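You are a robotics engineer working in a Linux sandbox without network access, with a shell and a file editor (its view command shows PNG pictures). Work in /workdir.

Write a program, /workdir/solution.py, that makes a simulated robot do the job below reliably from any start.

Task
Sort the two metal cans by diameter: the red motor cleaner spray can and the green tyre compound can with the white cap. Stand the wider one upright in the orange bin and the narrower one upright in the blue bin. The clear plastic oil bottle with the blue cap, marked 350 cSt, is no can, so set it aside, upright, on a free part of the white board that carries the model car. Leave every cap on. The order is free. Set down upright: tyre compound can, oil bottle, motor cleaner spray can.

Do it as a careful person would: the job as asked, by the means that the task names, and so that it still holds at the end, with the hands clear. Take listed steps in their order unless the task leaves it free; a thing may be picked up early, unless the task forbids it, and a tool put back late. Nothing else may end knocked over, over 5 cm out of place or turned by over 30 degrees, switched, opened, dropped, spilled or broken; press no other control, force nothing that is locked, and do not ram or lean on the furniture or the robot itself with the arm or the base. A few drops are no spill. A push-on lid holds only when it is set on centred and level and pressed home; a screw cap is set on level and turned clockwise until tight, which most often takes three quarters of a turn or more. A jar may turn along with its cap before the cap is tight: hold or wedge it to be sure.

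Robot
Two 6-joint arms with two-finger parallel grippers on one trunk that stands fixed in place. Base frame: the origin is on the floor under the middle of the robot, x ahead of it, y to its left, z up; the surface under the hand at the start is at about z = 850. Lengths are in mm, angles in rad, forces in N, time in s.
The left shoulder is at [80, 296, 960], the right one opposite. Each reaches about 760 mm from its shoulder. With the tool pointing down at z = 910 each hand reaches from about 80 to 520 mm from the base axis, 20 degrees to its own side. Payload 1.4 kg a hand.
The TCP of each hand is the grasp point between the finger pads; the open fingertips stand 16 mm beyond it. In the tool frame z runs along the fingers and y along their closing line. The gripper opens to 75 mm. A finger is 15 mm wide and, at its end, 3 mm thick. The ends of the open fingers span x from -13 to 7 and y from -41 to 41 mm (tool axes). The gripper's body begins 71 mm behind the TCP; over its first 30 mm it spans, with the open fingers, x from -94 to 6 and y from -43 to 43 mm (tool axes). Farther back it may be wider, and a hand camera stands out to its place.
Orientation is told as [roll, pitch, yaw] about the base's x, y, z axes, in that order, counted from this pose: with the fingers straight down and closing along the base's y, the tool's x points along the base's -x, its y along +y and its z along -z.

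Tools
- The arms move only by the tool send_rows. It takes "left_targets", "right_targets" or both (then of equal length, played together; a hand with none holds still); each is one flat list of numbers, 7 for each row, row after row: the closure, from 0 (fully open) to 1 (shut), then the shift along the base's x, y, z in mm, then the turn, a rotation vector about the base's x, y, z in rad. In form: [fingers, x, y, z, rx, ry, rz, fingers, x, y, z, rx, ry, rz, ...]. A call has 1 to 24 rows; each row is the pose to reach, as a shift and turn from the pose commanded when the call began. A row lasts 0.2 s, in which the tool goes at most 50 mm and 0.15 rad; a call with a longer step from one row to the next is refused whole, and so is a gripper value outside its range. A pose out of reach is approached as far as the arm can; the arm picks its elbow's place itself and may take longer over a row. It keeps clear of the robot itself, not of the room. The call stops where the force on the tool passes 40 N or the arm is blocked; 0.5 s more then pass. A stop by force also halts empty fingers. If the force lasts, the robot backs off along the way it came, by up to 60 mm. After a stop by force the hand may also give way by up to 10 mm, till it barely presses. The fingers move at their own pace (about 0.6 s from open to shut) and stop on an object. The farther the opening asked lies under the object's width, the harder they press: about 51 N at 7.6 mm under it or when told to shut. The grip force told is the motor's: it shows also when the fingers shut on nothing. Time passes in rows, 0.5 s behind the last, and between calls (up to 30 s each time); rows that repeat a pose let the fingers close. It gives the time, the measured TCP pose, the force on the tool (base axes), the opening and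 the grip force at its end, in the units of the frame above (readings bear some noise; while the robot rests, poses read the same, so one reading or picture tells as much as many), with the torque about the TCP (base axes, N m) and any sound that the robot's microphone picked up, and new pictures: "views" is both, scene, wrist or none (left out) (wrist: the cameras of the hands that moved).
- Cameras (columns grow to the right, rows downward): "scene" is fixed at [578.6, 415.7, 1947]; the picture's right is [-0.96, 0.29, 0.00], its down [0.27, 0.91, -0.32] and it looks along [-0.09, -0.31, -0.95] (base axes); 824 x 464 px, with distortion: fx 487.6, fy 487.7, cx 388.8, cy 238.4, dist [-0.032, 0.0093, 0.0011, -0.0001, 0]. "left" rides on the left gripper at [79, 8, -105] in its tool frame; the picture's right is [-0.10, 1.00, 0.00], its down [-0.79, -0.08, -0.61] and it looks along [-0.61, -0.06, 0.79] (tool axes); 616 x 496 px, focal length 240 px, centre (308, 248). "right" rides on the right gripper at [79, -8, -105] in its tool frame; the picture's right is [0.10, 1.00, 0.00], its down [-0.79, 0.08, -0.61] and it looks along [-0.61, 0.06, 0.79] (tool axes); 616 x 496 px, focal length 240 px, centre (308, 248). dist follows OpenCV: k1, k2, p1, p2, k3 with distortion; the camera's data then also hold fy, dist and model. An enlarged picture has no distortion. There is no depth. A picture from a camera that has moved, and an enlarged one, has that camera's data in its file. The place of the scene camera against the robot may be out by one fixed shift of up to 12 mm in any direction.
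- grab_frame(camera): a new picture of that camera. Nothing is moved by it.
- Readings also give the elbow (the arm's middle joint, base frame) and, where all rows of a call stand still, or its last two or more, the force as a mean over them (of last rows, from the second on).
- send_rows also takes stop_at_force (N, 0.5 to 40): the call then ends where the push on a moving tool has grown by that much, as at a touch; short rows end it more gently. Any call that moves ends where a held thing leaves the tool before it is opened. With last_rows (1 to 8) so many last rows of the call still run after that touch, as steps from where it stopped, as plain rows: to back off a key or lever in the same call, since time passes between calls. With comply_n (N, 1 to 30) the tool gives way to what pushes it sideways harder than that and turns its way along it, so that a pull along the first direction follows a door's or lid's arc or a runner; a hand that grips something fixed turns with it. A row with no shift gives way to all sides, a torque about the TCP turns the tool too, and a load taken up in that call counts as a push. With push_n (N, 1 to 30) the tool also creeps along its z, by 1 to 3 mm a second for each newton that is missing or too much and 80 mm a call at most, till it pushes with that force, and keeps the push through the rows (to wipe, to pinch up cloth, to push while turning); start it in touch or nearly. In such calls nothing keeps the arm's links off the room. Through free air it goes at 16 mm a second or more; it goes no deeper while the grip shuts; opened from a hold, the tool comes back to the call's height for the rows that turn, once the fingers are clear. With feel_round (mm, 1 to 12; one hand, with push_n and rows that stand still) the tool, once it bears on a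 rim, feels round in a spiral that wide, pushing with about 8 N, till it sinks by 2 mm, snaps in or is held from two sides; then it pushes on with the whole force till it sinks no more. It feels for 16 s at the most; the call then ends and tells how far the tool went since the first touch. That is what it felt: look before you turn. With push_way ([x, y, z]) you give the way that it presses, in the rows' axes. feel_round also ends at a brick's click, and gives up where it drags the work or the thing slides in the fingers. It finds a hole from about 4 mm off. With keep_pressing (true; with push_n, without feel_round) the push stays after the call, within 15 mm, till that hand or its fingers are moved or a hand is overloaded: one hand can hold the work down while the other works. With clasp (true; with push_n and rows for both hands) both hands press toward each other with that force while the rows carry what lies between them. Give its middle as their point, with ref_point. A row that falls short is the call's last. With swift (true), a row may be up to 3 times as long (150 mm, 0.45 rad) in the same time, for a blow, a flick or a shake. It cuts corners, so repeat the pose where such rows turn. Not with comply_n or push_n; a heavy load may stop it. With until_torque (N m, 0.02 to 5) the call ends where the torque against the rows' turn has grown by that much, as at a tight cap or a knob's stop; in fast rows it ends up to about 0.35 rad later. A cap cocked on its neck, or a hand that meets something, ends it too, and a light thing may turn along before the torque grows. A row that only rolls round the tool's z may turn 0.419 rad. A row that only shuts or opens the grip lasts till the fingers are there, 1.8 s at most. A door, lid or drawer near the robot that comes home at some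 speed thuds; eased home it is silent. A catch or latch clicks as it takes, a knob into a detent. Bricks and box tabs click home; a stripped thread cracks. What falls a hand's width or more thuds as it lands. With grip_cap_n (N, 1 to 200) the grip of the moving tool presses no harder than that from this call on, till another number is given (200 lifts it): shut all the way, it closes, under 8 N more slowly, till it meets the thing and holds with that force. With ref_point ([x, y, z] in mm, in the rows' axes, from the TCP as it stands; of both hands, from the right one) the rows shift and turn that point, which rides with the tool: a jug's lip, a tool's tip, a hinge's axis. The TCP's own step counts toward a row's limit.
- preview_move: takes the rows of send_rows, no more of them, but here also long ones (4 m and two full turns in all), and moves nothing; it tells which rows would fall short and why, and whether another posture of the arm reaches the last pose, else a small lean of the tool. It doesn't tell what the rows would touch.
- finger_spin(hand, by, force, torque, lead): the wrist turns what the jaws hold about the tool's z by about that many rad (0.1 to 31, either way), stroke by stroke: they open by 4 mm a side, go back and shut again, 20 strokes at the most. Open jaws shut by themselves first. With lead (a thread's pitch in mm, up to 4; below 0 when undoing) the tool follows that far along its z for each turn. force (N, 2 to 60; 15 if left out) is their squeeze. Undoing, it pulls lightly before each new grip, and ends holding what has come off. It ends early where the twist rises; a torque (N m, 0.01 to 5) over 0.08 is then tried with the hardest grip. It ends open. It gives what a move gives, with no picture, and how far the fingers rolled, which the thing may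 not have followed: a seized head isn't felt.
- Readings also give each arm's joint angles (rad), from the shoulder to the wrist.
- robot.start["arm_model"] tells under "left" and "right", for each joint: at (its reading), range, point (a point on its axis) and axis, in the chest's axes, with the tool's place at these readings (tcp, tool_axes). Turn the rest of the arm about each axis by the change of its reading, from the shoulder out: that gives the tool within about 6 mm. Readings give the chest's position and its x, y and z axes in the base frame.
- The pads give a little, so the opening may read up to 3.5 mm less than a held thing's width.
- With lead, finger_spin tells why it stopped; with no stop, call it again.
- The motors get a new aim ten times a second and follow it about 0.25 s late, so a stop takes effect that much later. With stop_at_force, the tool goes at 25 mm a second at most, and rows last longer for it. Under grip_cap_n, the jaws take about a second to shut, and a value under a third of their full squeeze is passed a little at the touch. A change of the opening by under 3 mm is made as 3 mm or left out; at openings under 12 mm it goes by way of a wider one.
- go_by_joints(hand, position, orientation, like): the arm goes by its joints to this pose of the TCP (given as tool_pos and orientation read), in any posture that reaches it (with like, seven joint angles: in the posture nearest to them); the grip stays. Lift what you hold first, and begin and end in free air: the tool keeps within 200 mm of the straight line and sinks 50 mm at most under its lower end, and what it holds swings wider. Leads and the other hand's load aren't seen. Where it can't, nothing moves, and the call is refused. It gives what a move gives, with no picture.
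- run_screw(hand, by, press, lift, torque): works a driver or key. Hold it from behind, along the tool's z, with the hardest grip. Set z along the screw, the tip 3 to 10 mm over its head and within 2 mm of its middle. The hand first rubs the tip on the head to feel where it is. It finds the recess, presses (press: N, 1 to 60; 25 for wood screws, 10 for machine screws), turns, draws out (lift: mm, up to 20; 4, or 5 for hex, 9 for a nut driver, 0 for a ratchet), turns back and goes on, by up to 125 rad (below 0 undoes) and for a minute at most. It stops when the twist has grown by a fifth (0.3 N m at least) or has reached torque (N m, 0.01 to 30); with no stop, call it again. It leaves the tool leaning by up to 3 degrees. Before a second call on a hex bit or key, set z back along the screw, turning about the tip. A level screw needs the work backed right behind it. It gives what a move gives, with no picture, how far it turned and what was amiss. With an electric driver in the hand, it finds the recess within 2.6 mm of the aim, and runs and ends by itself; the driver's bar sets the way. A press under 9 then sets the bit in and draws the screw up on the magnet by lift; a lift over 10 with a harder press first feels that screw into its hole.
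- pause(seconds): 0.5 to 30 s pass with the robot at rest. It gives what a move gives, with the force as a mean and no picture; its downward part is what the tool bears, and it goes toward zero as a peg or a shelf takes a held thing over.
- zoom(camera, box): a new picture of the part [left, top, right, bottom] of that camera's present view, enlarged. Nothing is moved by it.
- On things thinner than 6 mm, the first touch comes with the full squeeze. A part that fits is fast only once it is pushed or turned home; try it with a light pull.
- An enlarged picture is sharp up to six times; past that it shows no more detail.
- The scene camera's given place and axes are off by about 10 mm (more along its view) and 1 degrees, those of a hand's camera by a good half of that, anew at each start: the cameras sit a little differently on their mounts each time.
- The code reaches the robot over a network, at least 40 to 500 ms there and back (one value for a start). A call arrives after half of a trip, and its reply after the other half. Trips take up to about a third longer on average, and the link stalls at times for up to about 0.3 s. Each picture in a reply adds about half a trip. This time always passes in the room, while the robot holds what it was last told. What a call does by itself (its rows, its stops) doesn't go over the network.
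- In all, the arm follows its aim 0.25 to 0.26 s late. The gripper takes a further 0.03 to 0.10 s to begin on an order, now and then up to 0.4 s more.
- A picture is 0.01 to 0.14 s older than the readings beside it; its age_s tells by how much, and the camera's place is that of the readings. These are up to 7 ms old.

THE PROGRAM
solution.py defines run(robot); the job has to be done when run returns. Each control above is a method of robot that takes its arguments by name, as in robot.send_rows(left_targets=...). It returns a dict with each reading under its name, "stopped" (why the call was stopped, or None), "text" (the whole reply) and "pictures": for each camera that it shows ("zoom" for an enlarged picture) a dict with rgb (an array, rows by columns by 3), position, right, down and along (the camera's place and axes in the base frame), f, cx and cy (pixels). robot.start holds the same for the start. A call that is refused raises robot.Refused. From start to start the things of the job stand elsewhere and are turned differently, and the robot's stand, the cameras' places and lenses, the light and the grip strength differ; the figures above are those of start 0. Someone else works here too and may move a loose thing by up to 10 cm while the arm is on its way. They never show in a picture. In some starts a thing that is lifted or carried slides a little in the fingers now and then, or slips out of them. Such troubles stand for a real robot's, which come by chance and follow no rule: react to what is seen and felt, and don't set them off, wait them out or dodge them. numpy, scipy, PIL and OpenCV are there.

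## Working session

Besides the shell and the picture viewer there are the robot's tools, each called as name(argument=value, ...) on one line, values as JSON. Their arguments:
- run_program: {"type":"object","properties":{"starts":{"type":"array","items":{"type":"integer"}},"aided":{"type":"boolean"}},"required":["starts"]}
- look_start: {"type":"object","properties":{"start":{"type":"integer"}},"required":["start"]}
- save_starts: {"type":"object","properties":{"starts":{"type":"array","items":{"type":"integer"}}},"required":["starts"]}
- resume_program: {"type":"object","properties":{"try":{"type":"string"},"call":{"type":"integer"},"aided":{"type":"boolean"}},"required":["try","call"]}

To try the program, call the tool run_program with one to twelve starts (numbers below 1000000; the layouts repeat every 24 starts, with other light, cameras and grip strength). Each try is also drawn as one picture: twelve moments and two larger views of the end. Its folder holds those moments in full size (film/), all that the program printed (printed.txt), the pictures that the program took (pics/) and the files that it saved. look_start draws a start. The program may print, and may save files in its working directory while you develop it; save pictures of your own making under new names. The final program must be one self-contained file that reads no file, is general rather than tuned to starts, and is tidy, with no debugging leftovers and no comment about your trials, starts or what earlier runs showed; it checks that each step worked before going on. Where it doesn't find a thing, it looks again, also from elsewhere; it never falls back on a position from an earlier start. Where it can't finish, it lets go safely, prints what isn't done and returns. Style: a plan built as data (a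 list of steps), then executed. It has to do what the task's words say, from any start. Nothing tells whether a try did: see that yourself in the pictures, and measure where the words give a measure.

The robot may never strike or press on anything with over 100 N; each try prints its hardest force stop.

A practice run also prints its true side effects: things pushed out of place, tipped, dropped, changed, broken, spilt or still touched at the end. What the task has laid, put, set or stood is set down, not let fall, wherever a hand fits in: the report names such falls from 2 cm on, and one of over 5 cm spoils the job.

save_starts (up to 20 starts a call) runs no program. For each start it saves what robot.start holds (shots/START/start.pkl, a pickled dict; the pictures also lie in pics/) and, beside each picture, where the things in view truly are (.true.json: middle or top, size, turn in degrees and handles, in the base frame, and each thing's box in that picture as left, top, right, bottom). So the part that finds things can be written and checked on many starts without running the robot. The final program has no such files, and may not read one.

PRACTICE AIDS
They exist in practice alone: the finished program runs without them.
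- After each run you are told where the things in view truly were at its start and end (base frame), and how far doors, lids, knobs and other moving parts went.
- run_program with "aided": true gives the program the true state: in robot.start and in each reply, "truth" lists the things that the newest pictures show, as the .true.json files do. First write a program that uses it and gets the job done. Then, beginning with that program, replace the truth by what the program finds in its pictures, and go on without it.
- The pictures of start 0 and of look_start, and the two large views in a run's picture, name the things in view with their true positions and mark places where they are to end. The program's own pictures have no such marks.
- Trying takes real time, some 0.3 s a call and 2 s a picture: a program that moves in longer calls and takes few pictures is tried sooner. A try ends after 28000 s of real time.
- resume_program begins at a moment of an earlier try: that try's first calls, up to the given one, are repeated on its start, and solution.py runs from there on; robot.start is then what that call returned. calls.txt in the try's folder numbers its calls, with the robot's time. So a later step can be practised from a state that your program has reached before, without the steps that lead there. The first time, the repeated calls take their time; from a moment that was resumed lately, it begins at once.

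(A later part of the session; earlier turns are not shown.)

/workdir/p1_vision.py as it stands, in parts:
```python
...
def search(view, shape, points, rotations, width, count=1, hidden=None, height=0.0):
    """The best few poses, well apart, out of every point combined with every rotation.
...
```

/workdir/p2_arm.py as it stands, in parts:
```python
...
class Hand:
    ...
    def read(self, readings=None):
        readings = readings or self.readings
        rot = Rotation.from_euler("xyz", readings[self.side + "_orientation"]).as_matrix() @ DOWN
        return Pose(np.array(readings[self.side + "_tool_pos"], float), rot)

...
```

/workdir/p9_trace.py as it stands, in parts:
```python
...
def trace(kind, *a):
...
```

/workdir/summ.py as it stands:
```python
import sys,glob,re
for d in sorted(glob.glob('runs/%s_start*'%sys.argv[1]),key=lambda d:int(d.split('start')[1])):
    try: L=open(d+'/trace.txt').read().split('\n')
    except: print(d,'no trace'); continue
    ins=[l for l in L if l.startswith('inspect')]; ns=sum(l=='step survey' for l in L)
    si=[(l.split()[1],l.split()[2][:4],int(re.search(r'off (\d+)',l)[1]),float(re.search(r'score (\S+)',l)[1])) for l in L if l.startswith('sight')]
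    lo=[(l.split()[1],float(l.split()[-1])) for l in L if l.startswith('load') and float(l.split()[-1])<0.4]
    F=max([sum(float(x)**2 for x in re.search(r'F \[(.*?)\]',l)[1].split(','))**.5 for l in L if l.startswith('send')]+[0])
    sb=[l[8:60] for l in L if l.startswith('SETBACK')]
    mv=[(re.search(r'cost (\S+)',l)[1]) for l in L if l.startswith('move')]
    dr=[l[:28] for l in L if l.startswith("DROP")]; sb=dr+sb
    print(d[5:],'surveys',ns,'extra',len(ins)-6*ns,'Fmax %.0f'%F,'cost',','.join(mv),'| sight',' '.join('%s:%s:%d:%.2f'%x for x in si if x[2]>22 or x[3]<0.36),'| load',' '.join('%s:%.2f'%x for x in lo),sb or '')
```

run_program(starts=[0,2,6,13,16,18,4,22], aided=true)

```text
start 0: the program ran to its end; ended at 463 s after 423 calls; force stops 0; side effects: none; picture: runs/017_start0/film.png
truly, at the start (base frame, mm): tyre compound can middle [527.0, -30.0, 897.0], turned -90.0 degrees; parts bin middle [376.0, -71.0, 875.0], turned 170.0 degrees; damper oil bottle middle [482.0, 118.0, 905.0], turned -22.0 degrees; set-up board middle [808.0, 150.0, 860.0], turned -90.0 degrees; motor cleaner can middle [436.0, 276.0, 939.0], turned 75.0 degrees; parts bin middle [412.0, 442.0, 875.0], turned 19.0 degrees; spray button middle [436.0, 276.0, 1037.0], slid to -0.0 (shut 0.0, open 3.0); oil bottle cap middle [482.0, 118.0, 955.0], turned -22.0 degrees; dusting brush middle [638.0, -344.0, 858.0], turned -20.0 degrees; spur gear middle [660.0, -204.0, 859.0], turned -90.0 degrees; parts tray middle [660.0, -180.0, 863.0], turned -90.0 degrees; dauber cap middle [526.0, -30.0, 907.0], turned -90.0 degrees; spur gear middle [660.0, -154.0, 859.0], turned -90.0 degrees; rear axle middle [649.0, 142.0, 904.0], turned to 0.0 degrees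 (shut 0.0, open 360.0); wheel hub middle [649.0, 104.0, 904.0], turned to 0.0 degrees (shut 0.0, open 360.0); sponge middle [750.0, -450.0, 869.0]
truly, at the end (base frame, mm): tyre compound can middle [381.0, -69.0, 899.0], turned -144.0 degrees; parts bin middle [378.0, -70.0, 875.0], turned 170.0 degrees; damper oil bottle middle [380.0, 45.0, 905.0], turned 27.0 degrees; set-up board middle [808.0, 150.0, 860.0], turned -90.0 degrees; motor cleaner can middle [417.0, 445.0, 943.0], turned 94.0 degrees; parts bin middle [414.0, 443.0, 875.0], turned 19.0 degrees; spray button middle [417.0, 445.0, 1041.0], slid to -0.0 (shut 0.0, open 3.0)
truly, parts that move: spray button slides from 0 (shut) to 3 (open) mm: -0 at the start, -0 to -0 on the way, -0 at the end; rear axle turns from 0 (shut) to 360 (open) degrees: 0 at the start, 0 to 0 on the way, 0 at the end; wheel hub turns from 0 (shut) to 360 (open) degrees: 0 at the start, 0 to 0 on the way, 0 at the end; tyres drawer slides from 0 (shut) to 380 (open) mm: 0 at the start, 0 to 0 on the way, 0 at the end; pinion gear turns from 0 (shut) to 360 (open) degrees: -0 at the start, -0 to -0 on the way, -0 at the end
Setback: test drop.
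Setback: the oil bottle is not where it was.
Setback: the oil bottle is not where it was.
Setback: the oil bottle is not where it was.
Done: the motor cleaner spray can (67 mm across) stands in its place, the orange bin.
Done: the tyre compound can (52 mm across) stands in its place, the blue bin.
NOT done: the oil bottle does not stand in its place.

start 2: the program ran to its end; ended at 305 s after 291 calls; force stops 0; side effects: oil tipped; picture: runs/017_start2/film.png
truly, at the start (base frame, mm): tyre compound can middle [527.0, -80.0, 897.0], turned -90.0 degrees; parts bin middle [345.0, -77.0, 875.0], turned 155.0 degrees; damper oil bottle middle [527.0, 60.0, 905.0], turned 129.0 degrees; set-up board middle [808.0, 100.0, 860.0], turned -90.0 degrees; motor cleaner can middle [516.0, 145.0, 939.0], turned 8.0 degrees; parts bin middle [350.0, 278.0, 875.0], turned 164.0 degrees; measuring cup middle [380.0, 120.0, 879.0], turned -90.0 degrees; spray button middle [516.0, 145.0, 1037.0], slid to -0.0 (shut 0.0, open 3.0); cleaning swab middle [715.0, 352.0, 855.0], turned -22.0 degrees; dauber cap middle [526.0, -80.0, 907.0], turned -90.0 degrees; oil bottle cap middle [527.0, 60.0, 955.0], turned 129.0 degrees; rear axle middle [649.0, 92.0, 904.0], turned to 0.0 degrees (shut 0.0, open 360.0); battery pack middle [650.0, 520.0, 862.0], turned -83.0 degrees; spur gear middle [660.0, -254.0, 859.0], turned -90.0 degrees; dusting brush middle [638.0, -394.0, 858.0], turned -20.0 degrees; parts tray middle [660.0, -230.0, 863.0], turned -90.0 degrees
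truly, at the end (base frame, mm): tyre compound can middle [348.0, -78.0, 899.0], turned -115.0 degrees; parts bin middle [345.0, -77.0, 875.0], turned 155.0 degrees; damper oil bottle middle [610.0, 222.0, 885.0], turned -102.0 degrees; set-up board middle [808.0, 100.0, 860.0], turned -90.0 degrees; motor cleaner can middle [353.0, 278.0, 943.0], turned 31.0 degrees; parts bin middle [351.0, 278.0, 875.0], turned 164.0 degrees; spray button middle [353.0, 278.0, 1041.0], slid to -0.0 (shut 0.0, open 3.0)
truly, parts that move: spray button slides from 0 (shut) to 3 (open) mm: -0 at the start, -0 to -0 on the way, -0 at the end; rear axle turns from 0 (shut) to 360 (open) degrees: 0 at the start, 0 to 0 on the way, 0 at the end; wheel hub turns from 0 (shut) to 360 (open) degrees: 0 at the start, 0 to 0 on the way, 0 at the end; pinion gear turns from 0 (shut) to 360 (open) degrees: -0 at the start, -0 to -0 on the way, -0 at the end
Setback: test drop.
Setback: the oil bottle does not stand in its place.
Setback: there is no clear way to take the oil bottle.
Setback: there is no clear way to take the oil bottle.
Setback: there is no clear way to take the oil bottle.
Setback: there is no clear way to take the oil bottle.
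Setback: there is no clear way to take the oil bottle.
Done: the motor cleaner spray can (66 mm across) stands in its place, the orange bin.
Done: the tyre compound can (54 mm across) stands in its place, the blue bin.
NOT done: the oil bottle does not stand in its place.

start 6: the program ran to its end; ended at 238 s after 214 calls; force stops 0; side effects: none; picture: runs/017_start6/film.png
truly, at the start (base frame, mm): tyre compound can middle [527.0, -280.0, 897.0], turned -90.0 degrees; parts bin middle [439.0, -390.0, 875.0], turned 83.0 degrees; damper oil bottle middle [455.0, -100.0, 905.0], turned -41.0 degrees; set-up board middle [808.0, -100.0, 860.0], turned -90.0 degrees; motor cleaner can middle [487.0, 151.0, 939.0], turned 8.0 degrees; parts bin middle [350.0, 173.0, 875.0], turned 174.0 degrees; dauber cap middle [526.0, -280.0, 907.0], turned -90.0 degrees; spray button middle [487.0, 151.0, 1037.0], slid to -0.0 (shut 0.0, open 3.0); measuring cup middle [380.0, -80.0, 879.0], turned -90.0 degrees; battery pack middle [650.0, 320.0, 862.0], turned -83.0 degrees; oil bottle cap middle [455.0, -100.0, 955.0], turned -41.0 degrees; lap timer reset key middle [658.0, 477.0, 866.0], slid to -0.0 (shut 0.0, open 1.0); battery pack middle [718.0, 275.0, 862.0], turned -86.0 degrees; lap timer start key middle [658.0, 503.0, 866.0], slid to -0.0 (shut 0.0, open 1.0); pocket lap timer middle [670.0, 490.0, 859.0], turned -90.0 degrees; cleaning swab middle [715.0, 152.0, 855.0], turned -22.0 degrees
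truly, at the end (base frame, mm): tyre compound can middle [439.0, -392.0, 899.0], turned -169.0 degrees; parts bin middle [439.0, -390.0, 875.0], turned 83.0 degrees; damper oil bottle middle [637.0, -211.0, 922.0], turned -67.0 degrees; set-up board middle [808.0, -100.0, 860.0], turned -90.0 degrees; motor cleaner can middle [355.0, 171.0, 943.0], turned 7.0 degrees; parts bin middle [351.0, 173.0, 875.0], turned 174.0 degrees; dauber cap middle [439.0, -392.0, 909.0], turned -169.0 degrees; spray button middle [355.0, 171.0, 1041.0], slid to -0.0 (shut 0.0, open 3.0)
truly, parts that move: spray button slides from 0 (shut) to 3 (open) mm: -0 at the start, -0 to -0 on the way, -0 at the end; lap timer reset key slides from 0 (shut) to 1 (open) mm: -0 at the start, -0 to -0 on the way, -0 at the end; lap timer start key slides from 0 (shut) to 1 (open) mm: -0 at the start, -0 to -0 on the way, -0 at the end; wheel hub turns from 0 (shut) to 360 (open) degrees: 0 at the start, 0 to 0 on the way, 0 at the end; rear axle turns from 0 (shut) to 360 (open) degrees: 0 at the start, 0 to 0 on the way, 0 at the end; pinion gear turns from 0 (shut) to 360 (open) degrees: -0 at the start, -0 to -0 on the way, -0 at the end
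Setback: test drop.
Done: the motor cleaner spray can (66 mm across) stands in its place, the orange bin.
Done: the tyre compound can (54 mm across) stands in its place, the blue bin.
Done: the oil bottle (38 mm across) stands in its place, the white board.

start 13: the program ran to its end; ended at 434 s after 372 calls; force stops 0; side effects: oil tipped; oil was dropped, not set down; picture: runs/017_start13/film.png
truly, at the start (base frame, mm): tyre compound can middle [527.0, -80.0, 897.0], turned -90.0 degrees; parts bin middle [405.0, -169.0, 875.0], turned -163.0 degrees; damper oil bottle middle [458.0, 21.0, 905.0], turned 113.0 degrees; set-up board middle [808.0, 100.0, 860.0], turned -90.0 degrees; motor cleaner can middle [509.0, 158.0, 939.0], turned 13.0 degrees; parts bin middle [444.0, 315.0, 875.0], turned 109.0 degrees; measuring cup middle [380.0, 120.0, 879.0], turned -90.0 degrees; spray button middle [509.0, 158.0, 1037.0], slid to -0.0 (shut 0.0, open 3.0); dauber cap middle [526.0, -80.0, 907.0], turned -90.0 degrees; oil bottle cap middle [458.0, 21.0, 955.0], turned 113.0 degrees; tools drawer middle [481.0, -500.0, 652.0], slid to 0.0 (shut 0.0, open 380.0); spur gear middle [660.0, -254.0, 859.0], turned -90.0 degrees; dusting brush middle [638.0, -394.0, 858.0], turned -20.0 degrees; parts tray middle [660.0, -230.0, 863.0], turned -90.0 degrees; spur gear middle [660.0, -204.0, 859.0], turned -90.0 degrees; rear axle middle [649.0, 92.0, 904.0], turned to 0.0 degrees (shut 0.0, open 360.0)
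truly, at the end (base frame, mm): tyre compound can middle [411.0, -167.0, 899.0], turned -82.0 degrees; parts bin middle [407.0, -168.0, 875.0], turned -163.0 degrees; damper oil bottle middle [534.0, 28.0, 870.0], turned 87.0 degrees; set-up board middle [808.0, 100.0, 860.0], turned -90.0 degrees; motor cleaner can middle [448.0, 317.0, 943.0], turned 45.0 degrees; parts bin middle [446.0, 315.0, 875.0], turned 109.0 degrees; spray button middle [448.0, 317.0, 1041.0], slid to -0.0 (shut 0.0, open 3.0)
truly, parts that move: spray button slides from 0 (shut) to 3 (open) mm: -0 at the start, -0 to -0 on the way, -0 at the end; tools drawer slides from 0 (shut) to 380 (open) mm: 0 at the start, 0 to 0 on the way, 0 at the end; rear axle turns from 0 (shut) to 360 (open) degrees: 0 at the start, 0 to 0 on the way, 0 at the end; wheel hub turns from 0 (shut) to 360 (open) degrees: 0 at the start, 0 to 0 on the way, 0 at the end; pinion gear turns from 0 (shut) to 360 (open) degrees: -0 at the start, -0 to -0 on the way, -0 at the end
Setback: test drop.
Setback: the oil bottle is not where it was.
Setback: the oil bottle is not where it was.
Setback: the oil bottle is not where it was.
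Setback: the oil bottle is not where it was.
Setback: the oil bottle is not where it was.
Done: the motor cleaner spray can (66 mm across) stands in its place, the orange bin.
Done: the tyre compound can (54 mm across) stands in its place, the blue bin.
NOT done: the oil bottle does not stand in its place.

start 16: the program ran to its end; ended at 497 s after 427 calls; force stops 0; side effects: none; picture: runs/017_start16/film.png
truly, at the start (base frame, mm): tyre compound can middle [527.0, -280.0, 897.0], turned -90.0 degrees; parts bin middle [344.0, -276.0, 875.0], turned -49.0 degrees; damper oil bottle middle [413.0, -142.0, 905.0], turned 2.0 degrees; set-up board middle [808.0, -100.0, 860.0], turned -90.0 degrees; motor cleaner can middle [494.0, 2.0, 939.0], turned -169.0 degrees; parts bin middle [380.0, 142.0, 875.0], turned 154.0 degrees; battery pack middle [650.0, 320.0, 862.0], turned -83.0 degrees; battery pack middle [718.0, 275.0, 862.0], turned -86.0 degrees; lap timer start key middle [658.0, 503.0, 866.0], slid to -0.0 (shut 0.0, open 1.0); pocket lap timer middle [670.0, 490.0, 859.0], turned -90.0 degrees; tools drawer middle [481.0, -700.0, 652.0], slid to 0.0 (shut 0.0, open 380.0); cleaning swab middle [715.0, 152.0, 855.0], turned -22.0 degrees; dusting brush middle [638.0, -594.0, 858.0], turned -20.0 degrees; measuring cup middle [380.0, -80.0, 879.0], turned -90.0 degrees; battery pack middle [785.0, 270.0, 862.0], turned -93.0 degrees; dauber cap middle [526.0, -280.0, 907.0], turned -90.0 degrees
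truly, at the end (base frame, mm): tyre compound can middle [345.0, -277.0, 899.0], turned -133.0 degrees; parts bin middle [345.0, -276.0, 875.0], turned -49.0 degrees; damper oil bottle middle [359.0, -397.0, 905.0], turned 12.0 degrees; set-up board middle [808.0, -100.0, 860.0], turned -90.0 degrees; motor cleaner can middle [385.0, 140.0, 943.0], turned -158.0 degrees; parts bin middle [381.0, 141.0, 875.0], turned 154.0 degrees; oil bottle cap middle [359.0, -397.0, 955.0], turned 12.0 degrees; dauber cap middle [345.0, -277.0, 909.0], turned -133.0 degrees; spur gear middle [660.0, -454.0, 859.0], turned -90.0 degrees; dusting brush middle [638.0, -594.0, 858.0], turned -20.0 degrees; parts tray middle [660.0, -430.0, 863.0], turned -90.0 degrees; spur gear middle [660.0, -404.0, 859.0], turned -90.0 degrees; measuring cup middle [380.0, -80.0, 879.0], turned -90.0 degrees
truly, parts that move: lap timer start key slides from 0 (shut) to 1 (open) mm: -0 at the start, -0 to -0 on the way, -0 at the end; tools drawer slides from 0 (shut) to 380 (open) mm: 0 at the start, 0 to 0 on the way, 0 at the end; rear axle turns from 0 (shut) to 360 (open) degrees: 0 at the start, 0 to 0 on the way, 0 at the end; wheel hub turns from 0 (shut) to 360 (open) degrees: 0 at the start, 0 to 0 on the way, 0 at the end; pinion gear turns from 0 (shut) to 360 (open) degrees: -0 at the start, -0 to -0 on the way, -0 at the end; spray button slides from 0 (shut) to 3 (open) mm: -0 at the start, -0 to -0 on the way, -0 at the end
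Setback: test drop.
Setback: the oil bottle is not where it was.
Done: the motor cleaner spray can (66 mm across) stands in its place, the orange bin.
Done: the tyre compound can (54 mm across) stands in its place, the blue bin.
NOT done: the oil bottle does not stand in its place.

start 18: the program ran to its end; ended at 263 s after 210 calls; force stops 0; side effects: none; picture: runs/017_start18/film.png
truly, at the start (base frame, mm): tyre compound can middle [527.0, -280.0, 897.0], turned -90.0 degrees; parts bin middle [354.0, -274.0, 875.0], turned -144.0 degrees; damper oil bottle middle [523.0, -82.0, 905.0], turned -57.0 degrees; set-up board middle [808.0, -100.0, 860.0], turned -90.0 degrees; motor cleaner can middle [516.0, 82.0, 939.0], turned -5.0 degrees; parts bin middle [325.0, 180.0, 875.0], turned 175.0 degrees; dauber cap middle [526.0, -280.0, 907.0], turned -90.0 degrees; battery pack middle [650.0, 320.0, 862.0], turned -83.0 degrees; spur gear middle [660.0, -404.0, 859.0], turned -90.0 degrees; parts tray middle [660.0, -430.0, 863.0], turned -90.0 degrees; spur gear middle [660.0, -454.0, 859.0], turned -90.0 degrees; spray button middle [516.0, 82.0, 1037.0], slid to -0.0 (shut 0.0, open 3.0); lap timer reset key middle [658.0, 477.0, 866.0], slid to -0.0 (shut 0.0, open 1.0); battery pack middle [718.0, 275.0, 862.0], turned -86.0 degrees; dusting brush middle [638.0, -594.0, 858.0], turned -20.0 degrees; measuring cup middle [380.0, -80.0, 879.0], turned -90.0 degrees
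truly, at the end (base frame, mm): tyre compound can middle [359.0, -272.0, 899.0], turned -74.0 degrees; parts bin middle [358.0, -273.0, 875.0], turned -144.0 degrees; damper oil bottle middle [654.0, -207.0, 922.0], turned -69.0 degrees; set-up board middle [808.0, -100.0, 860.0], turned -90.0 degrees; motor cleaner can middle [331.0, 179.0, 943.0], turned -6.0 degrees; parts bin middle [328.0, 179.0, 875.0], turned 175.0 degrees; dauber cap middle [359.0, -272.0, 909.0], turned -74.0 degrees; spray button middle [331.0, 179.0, 1041.0], slid to -0.0 (shut 0.0, open 3.0)
truly, parts that move: spray button slides from 0 (shut) to 3 (open) mm: -0 at the start, -0 to -0 on the way, -0 at the end; lap timer reset key slides from 0 (shut) to 1 (open) mm: -0 at the start, -0 to -0 on the way, -0 at the end; wheel hub turns from 0 (shut) to 360 (open) degrees: 0 at the start, 0 to 0 on the way, 0 at the end; rear axle turns from 0 (shut) to 360 (open) degrees: 0 at the start, 0 to 0 on the way, 0 at the end; pinion gear turns from 0 (shut) to 360 (open) degrees: -0 at the start, -0 to -0 on the way, -0 at the end
Setback: test drop.
Done: the motor cleaner spray can (66 mm across) stands in its place, the orange bin.
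Done: the tyre compound can (54 mm across) stands in its place, the blue bin.
Done: the oil bottle (38 mm across) stands in its place, the white board.

start 4: the program ran to its end; ended at 349 s after 213 calls; force stops 0; side effects: none; picture: runs/017_start4/film.png
truly, at the start (base frame, mm): tyre compound can middle [527.0, 20.0, 897.0], turned -90.0 degrees; parts bin middle [378.0, -91.0, 875.0], turned -142.0 degrees; damper oil bottle middle [376.0, 143.0, 905.0], turned -95.0 degrees; set-up board middle [808.0, 200.0, 860.0], turned -90.0 degrees; motor cleaner can middle [484.0, 251.0, 939.0], turned -6.0 degrees; parts bin middle [447.0, 466.0, 875.0], turned -80.0 degrees; measuring cup middle [380.0, 220.0, 879.0], turned -90.0 degrees; oil bottle cap middle [376.0, 143.0, 955.0], turned -95.0 degrees; spray button middle [484.0, 251.0, 1037.0], slid to -0.0 (shut 0.0, open 3.0); dusting brush middle [638.0, -294.0, 858.0], turned -20.0 degrees; tools drawer middle [481.0, -400.0, 652.0], slid to 0.0 (shut 0.0, open 380.0); spur gear middle [660.0, -154.0, 859.0], turned -90.0 degrees; parts tray middle [660.0, -130.0, 863.0], turned -90.0 degrees; spur gear middle [660.0, -104.0, 859.0], turned -90.0 degrees; dauber cap middle [526.0, 20.0, 907.0], turned -90.0 degrees; rear axle middle [649.0, 192.0, 904.0], turned to 0.0 degrees (shut 0.0, open 360.0)
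truly, at the end (base frame, mm): tyre compound can middle [384.0, -87.0, 899.0], turned -89.0 degrees; parts bin middle [379.0, -90.0, 875.0], turned -142.0 degrees; damper oil bottle middle [653.0, 298.0, 922.0], turned -102.0 degrees; set-up board middle [808.0, 200.0, 860.0], turned -90.0 degrees; motor cleaner can middle [451.0, 467.0, 943.0], turned 27.0 degrees; parts bin middle [450.0, 467.0, 875.0], turned -80.0 degrees; spray button middle [451.0, 467.0, 1041.0], slid to -0.0 (shut 0.0, open 3.0)
truly, parts that move: spray button slides from 0 (shut) to 3 (open) mm: -0 at the start, -0 to -0 on the way, -0 at the end; tools drawer slides from 0 (shut) to 380 (open) mm: 0 at the start, 0 to 0 on the way, 0 at the end; rear axle turns from 0 (shut) to 360 (open) degrees: 0 at the start, 0 to 0 on the way, 0 at the end; wheel hub turns from 0 (shut) to 360 (open) degrees: 0 at the start, 0 to 0 on the way, 0 at the end; pinion gear turns from 0 (shut) to 360 (open) degrees: -0 at the start, -0 to -0 on the way, -0 at the end
Setback: test drop.
Done: the motor cleaner spray can (67 mm across) stands in its place, the orange bin.
Done: the tyre compound can (54 mm across) stands in its place, the blue bin.
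Done: the oil bottle (38 mm across) stands in its place, the white board.

start 22: the program ran to its end; ended at 244 s after 215 calls; force stops 0; side effects: none; picture: runs/017_start22/film.png
truly, at the start (base frame, mm): tyre compound can middle [527.0, -80.0, 897.0], turned -90.0 degrees; parts bin middle [349.0, -70.0, 875.0], turned 53.0 degrees; damper oil bottle middle [510.0, 207.0, 905.0], turned -47.0 degrees; set-up board middle [808.0, 100.0, 860.0], turned -90.0 degrees; motor cleaner can middle [514.0, 288.0, 939.0], turned 85.0 degrees; parts bin middle [376.0, 267.0, 875.0], turned -48.0 degrees; spray button middle [514.0, 288.0, 1037.0], slid to -0.0 (shut 0.0, open 3.0); oil bottle cap middle [510.0, 207.0, 955.0], turned -47.0 degrees; dauber cap middle [526.0, -80.0, 907.0], turned -90.0 degrees; spur gear middle [660.0, -254.0, 859.0], turned -90.0 degrees; dusting brush middle [638.0, -394.0, 858.0], turned -20.0 degrees; parts tray middle [660.0, -230.0, 863.0], turned -90.0 degrees; spur gear middle [660.0, -204.0, 859.0], turned -90.0 degrees; measuring cup middle [380.0, 120.0, 879.0], turned -90.0 degrees; battery pack middle [650.0, 520.0, 862.0], turned -83.0 degrees; battery pack middle [718.0, 475.0, 862.0], turned -86.0 degrees
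truly, at the end (base frame, mm): tyre compound can middle [354.0, -65.0, 899.0], turned -70.0 degrees; parts bin middle [352.0, -68.0, 875.0], turned 52.0 degrees; damper oil bottle middle [648.0, 197.0, 922.0], turned -3.0 degrees; set-up board middle [808.0, 100.0, 860.0], turned -90.0 degrees; motor cleaner can middle [383.0, 266.0, 943.0], turned 73.0 degrees; parts bin middle [378.0, 267.0, 875.0], turned -48.0 degrees; spray button middle [383.0, 266.0, 1041.0], slid to -0.0 (shut 0.0, open 3.0)
truly, parts that move: spray button slides from 0 (shut) to 3 (open) mm: -0 at the start, -0 to -0 on the way, -0 at the end; rear axle turns from 0 (shut) to 360 (open) degrees: 0 at the start, 0 to 0 on the way, 0 at the end; wheel hub turns from 0 (shut) to 360 (open) degrees: 0 at the start, 0 to 0 on the way, 0 at the end; pinion gear turns from 0 (shut) to 360 (open) degrees: -0 at the start, -0 to -0 on the way, -0 at the end; lap timer reset key slides from 0 (shut) to 1 (open) mm: -0 at the start, -0 to -0 on the way, -0 at the end
Setback: test drop.
Done: the motor cleaner spray can (66 mm across) stands in its place, the orange bin.
Done: the tyre compound can (53 mm across) stands in its place, the blue bin.
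Done: the oil bottle (37 mm across) stands in its place, the white board.
```

```bash
cd /workdir && cat > story.py <<'EOF'
import sys,re
# story.py run key : compact history of one item after the drop
L=open('runs/%s/trace.txt'%sys.argv[1]).read().split('\n'); key=sys.argv[2]
i=next((k for k,l in enumerate(L) if l.startswith('DROP') or 'slipped' in l),0); on=True; out=[]; row=[]; last=None
def flush():
    if row: out.append('   '+' '.join(row)); row.clear()
for l in L[i:]:
    if l.startswith('step approach'): on=key in l
    if not on: continue
    if l.startswith('truth'):
        m=re.search(r"\('(?:damper oi|tyre comp|motor cle)', (\[.*?\]), (\S+), (\S+)\)",l)
        if m: row.append('T%s/%s'%(m[1].replace('.0','').replace(' ',''),m[3]))
        m=re.search(r"\('(?:bin|measur).*",l)
        if m: row.append(m[0][:45])
    elif l.startswith('sight'): row.append('s%s:%s:%s'%(l.split()[1],re.search(r'off (\d+)',l)[1],re.search(r'score (\S+)',l)[1]))
    elif l.startswith('load'): row.append('L%s:%s:%s'%(l.split()[1],','.join('%.0f'%float(x) for g in re.findall(r'\[(.*?)\]',l) for x in g.split()),l.split()[-1]))
    elif l.startswith('move'): flush(); out.append(re.sub(r'\s+',' ',l)[:130])
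    elif l.startswith('SETB'): row.append('!'+l[8:][-22:])
flush(); print('==',sys.argv[1]); print('\n'.join(x[:420] for x in out))
EOF
for s in 0 2 13 16; do python3 story.py 017_start$s oil; done; python3 summ.py 017 | cut -c1-150 | grep "start\(4\|6\|18\|22\) "; grep -A2 "^DROP" runs/017_start{4,6,18,22}/trace.txt | grep "truth\|DROP" | cut -c1-120
```

```text
== 017_start0
   T[517,50,869]/90 !test drop
move left pitch 0.81 grasp [525.2 33.1 874.8] swing -0.48 target [441.6 117.4 868.5] cost 392.5 None 855.0
   s36:2:0.56 s37:8:0.55 s38:4:0.35 s39:3:0.16 !le is not where it was
move left pitch 0.53 grasp [525.5 33.6 876.4] swing -0.48 target [390. 105.2 868.5] cost 390.0 None 855.0
   s40:6:0.67 s41:4:0.7 s42:5:0.66 s43:4:0.57 s44:3:0.47 s45:2:0.44 T[517,52,889]/90 T[497,62,936]/91 L46:-1,3,17,8,5,-0:0.18 T[371,70,944]/94 T[364,73,913]/95 L47:-0,-1,-0,-0,0,-0:0.48 T[368,71,876]/96 L48:0,0,0,-0,0,0:0.5 L49:-0,0,0,0,-0,0:0.5 T[373,69,869]/90 s50:15:0.76
move right pitch 0.73 grasp [369.2 58.8 873.4] swing -0.11 target [385. 65.2 850. ] cost 127.7 None 855.0
   s51:7:0.56 s52:1:0.53 s53:1:0.57 s54:0:0.65 s55:1:0.71 T[367,70,876]/88 T[369,72,892]/90 T[371,74,935]/90 T[317,8,996]/51 T[373,39,992]/2 T[377,47,950]/2 T[378,49,919]/3 T[379,47,906]/3
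move right pitch 0.45 grasp [361.1 1.8 919.1] swing -0.57 target [385. 65.2 850. ] cost 118.5 None 855.0
   s56:18:0.3 s57:3:0.31 s58:11:0.39 !le is not where it was
move right pitch 0.56 grasp [356.4 3.6 918.4] swing -1.03 target [350. 65.2 850. ] cost 119.4 None 855.0
   s59:7:0.29 s60:8:0.31 s61:16:0.38 !le is not where it was
== 017_start2
   T[513,-83,895]/0 !test drop
move left pitch 0.7 grasp [525.5 60.6 904.1] swing -0.31 target [638.9 205.7 867.7] cost 26.1 white board 898.0
   s39:2:0.79 s40:2:0.8 s41:2:0.8 s42:1:0.77 s43:1:0.74 T[525,63,916]/2 T[532,60,1002]/1 L44:-5,6,-3,10,12,0:0.61 T[586,210,985]/13 T[588,214,993]/14 L45:0,0,1,0,-0,-0:0.6 s46:8:0.83 T[637,210,960]/18 T[638,210,946]/17 L47:2,0,-0,-0,-1,0:0.6 s48:1:0.79 T[641,209,923]/16 L49:-1,-0,-0,0,0,-0:0.59 T[632,209,922]/25 T[610,222,885]/91 !not stand in its place !to take the oil bottle !to take the oil bottle !to take the oil
== 017_start13
   T[534,28,870]/88 !test drop
move left pitch 0.63 grasp [541.5 26.3 873.6] swing 0.48 target [310. -18.2 868.5] cost 394.5 None 855.0
   s35:6:0.49 s36:4:0.48 s37:4:0.5 s38:5:0.41 s39:4:0.23 s40:4:0.35 s41:4:0.15 !le is not where it was
move left pitch 0.62 grasp [541.5 26.3 873.7] swing 0.47 target [310. -18.2 868.5] cost 394.5 None 855.0
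   s42:3:0.55 s43:4:0.52 s44:3:0.51 s45:3:0.4 s46:3:0.14 !le is not where it was
move left pitch 0.62 grasp [541.4 26.2 873.8] swing 0.48 target [310. -18.2 868.5] cost 394.4 None 855.0
   s47:7:0.55 s48:4:0.52 s49:2:0.5 s50:3:0.37 s51:2:0.11 !le is not where it was
move left pitch 0.62 grasp [541.5 26.3 874. ] swing 0.47 target [310. -18.2 868.5] cost 394.3 None 855.0
   s52:7:0.55 s53:3:0.52 s54:1:0.51 s55:3:0.33 s56:2:0.1 !le is not where it was
move left pitch 0.62 grasp [541.5 26.3 874.1] swing 0.47 target [310. -18.2 868.5] cost 394.3 None 855.0
   s57:7:0.55 s58:3:0.52 s59:1:0.51 s60:3:0.32 s61:1:0.09 !le is not where it was
== 017_start16
   T[460,-85,869]/90 !test drop
move right pitch 0.33 grasp [465.5 -73.5 873.5] swing 0.4 target [ 476.6 -247.9 868.5] cost 385.9 None 855.0
   s35:4:0.65 s36:7:0.71 s37:3:0.68 s38:2:0.63 s39:2:0.52 T[457,-85,884]/92 T[453,-86,932]/92 L40:0,1,-1,0,-0,0:0.41 T[452,-197,943]/91 T[460,-200,925]/91 T[461,-201,916]/92 L41:-1,-0,0,-0,-0,-0:0.34 T[462,-199,869]/92 L42:0,-0,1,-0,-0,0:0.34 L43:0,-0,0,-0,-0,-0:0.34
move right pitch 0.27 grasp [ 456.9 -186.6 873.5] swing -1.46 target [ 472.2 -130.6 868.5] cost 334.5 None 855.0
   s44:28:0.7 s45:1:0.67 s46:2:0.65 s47:2:0.63 s48:1:0.57 T[457,-201,881]/90 T[462,-201,889]/91 T[461,-201,935]/91 L49:-4,13,-46,28,11,1:0.8 T[485,-264,1002]/28 T[482,-262,991]/27 T[484,-264,953]/27 T[482,-263,918]/27 T[482,-263,905]/26 T[490,-225,869]/90
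move right pitch 0.03 grasp [ 491.1 -211.7 873.5] swing 1.17 target [ 472.2 -130.6 868.5] cost 349.6 None 855.0
   s50:3:0.75 s51:1:0.72 s52:1:0.69 s53:1:0.69 s54:12:0.56 !le is not where it was
move right pitch 0.02 grasp [ 491.1 -211.7 873.6] swing 1.17 target [ 472.2 -130.6 868.5] cost 349.4 None 855.0
   s55:5:0.76 s56:1:0.71 s57:1:0.71 s58:1:0.69 s59:1:0.68 T[484,-225,881]/91 T[488,-225,889]/91 T[490,-225,936]/91 L60:-2,-1,3,-4,1,-1:0.67 T[362,-413,940]/88 T[352,-415,912]/88 L61:-3,0,-2,1,3,-0:0.63 L62:0,0,0,0,-0,-0:0.64 T[358,-415,896]/93 L63:0,0,0,0,-0,0:0.63 T[358,-415,869]/91 L64:-0,-0,-0,0,0,-0:0.64
move right pitch 0.72 grasp [ 347.2 -408.3 873.6] swing -0.02 target [ 350. -413. 850.] cost 123.8 None 855.0
   s65:7:0.55 s66:1:0.53 s67:1:0.6 s68:0:0.63 s69:1:0.75 T[353,-415,919]/91 T[288,-384,984]/51 T[356,-399,992]/2 T[357,-400,949]/2 T[357,-400,916]/2 T[357,-398,905]/2
017_start4 surveys 5 extra 24 Fmax 12 cost 0.4,9.8,15.3,13.8 | sight  | load  ['DROP oil bottle [ 0.33 -0.31', 'test drop']
017_start6 surveys 5 extra 24 Fmax 13 cost 0.4,10.0,10.7,7.1 | sight  | load  ['DROP tyre compound can [0.54', 'test drop']
017_start18 surveys 5 extra 24 Fmax 12 cost 0.4,5.7,6.2,18.5 | sight  | load  ['DROP tyre compound can [ 0.5', 'test drop']
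017_start22 surveys 5 extra 24 Fmax 13 cost 2.2,4.7,33.1,33.1 | sight  | load  ['DROP oil bottle [0.03 0.45 0', 'test drop']
runs/017_start4/trace.txt:DROP oil bottle [ 0.33 -0.31  0.  ]
runs/017_start4/trace.txt-truth ('damper oi', [366.0, 137.0, 905.0], -103.0, 0)
runs/017_start6/trace.txt:DROP tyre compound can [0.54 0.3  0.  ]
runs/017_start6/trace.txt-truth ('tyre comp', [515.0, -267.0, 895.0], -72.0, 0)
runs/017_start18/trace.txt:DROP tyre compound can [ 0.55  0.28 -0.  ]
runs/017_start18/trace.txt-truth ('tyre comp', [522.0, -262.0, 899.0], -99.0, 11)
runs/017_start22/trace.txt:DROP oil bottle [0.03 0.45 0.  ]
runs/017_start22/trace.txt-truth ('damper oi', [519.0, 206.0, 905.0], -47.0, 0)
```

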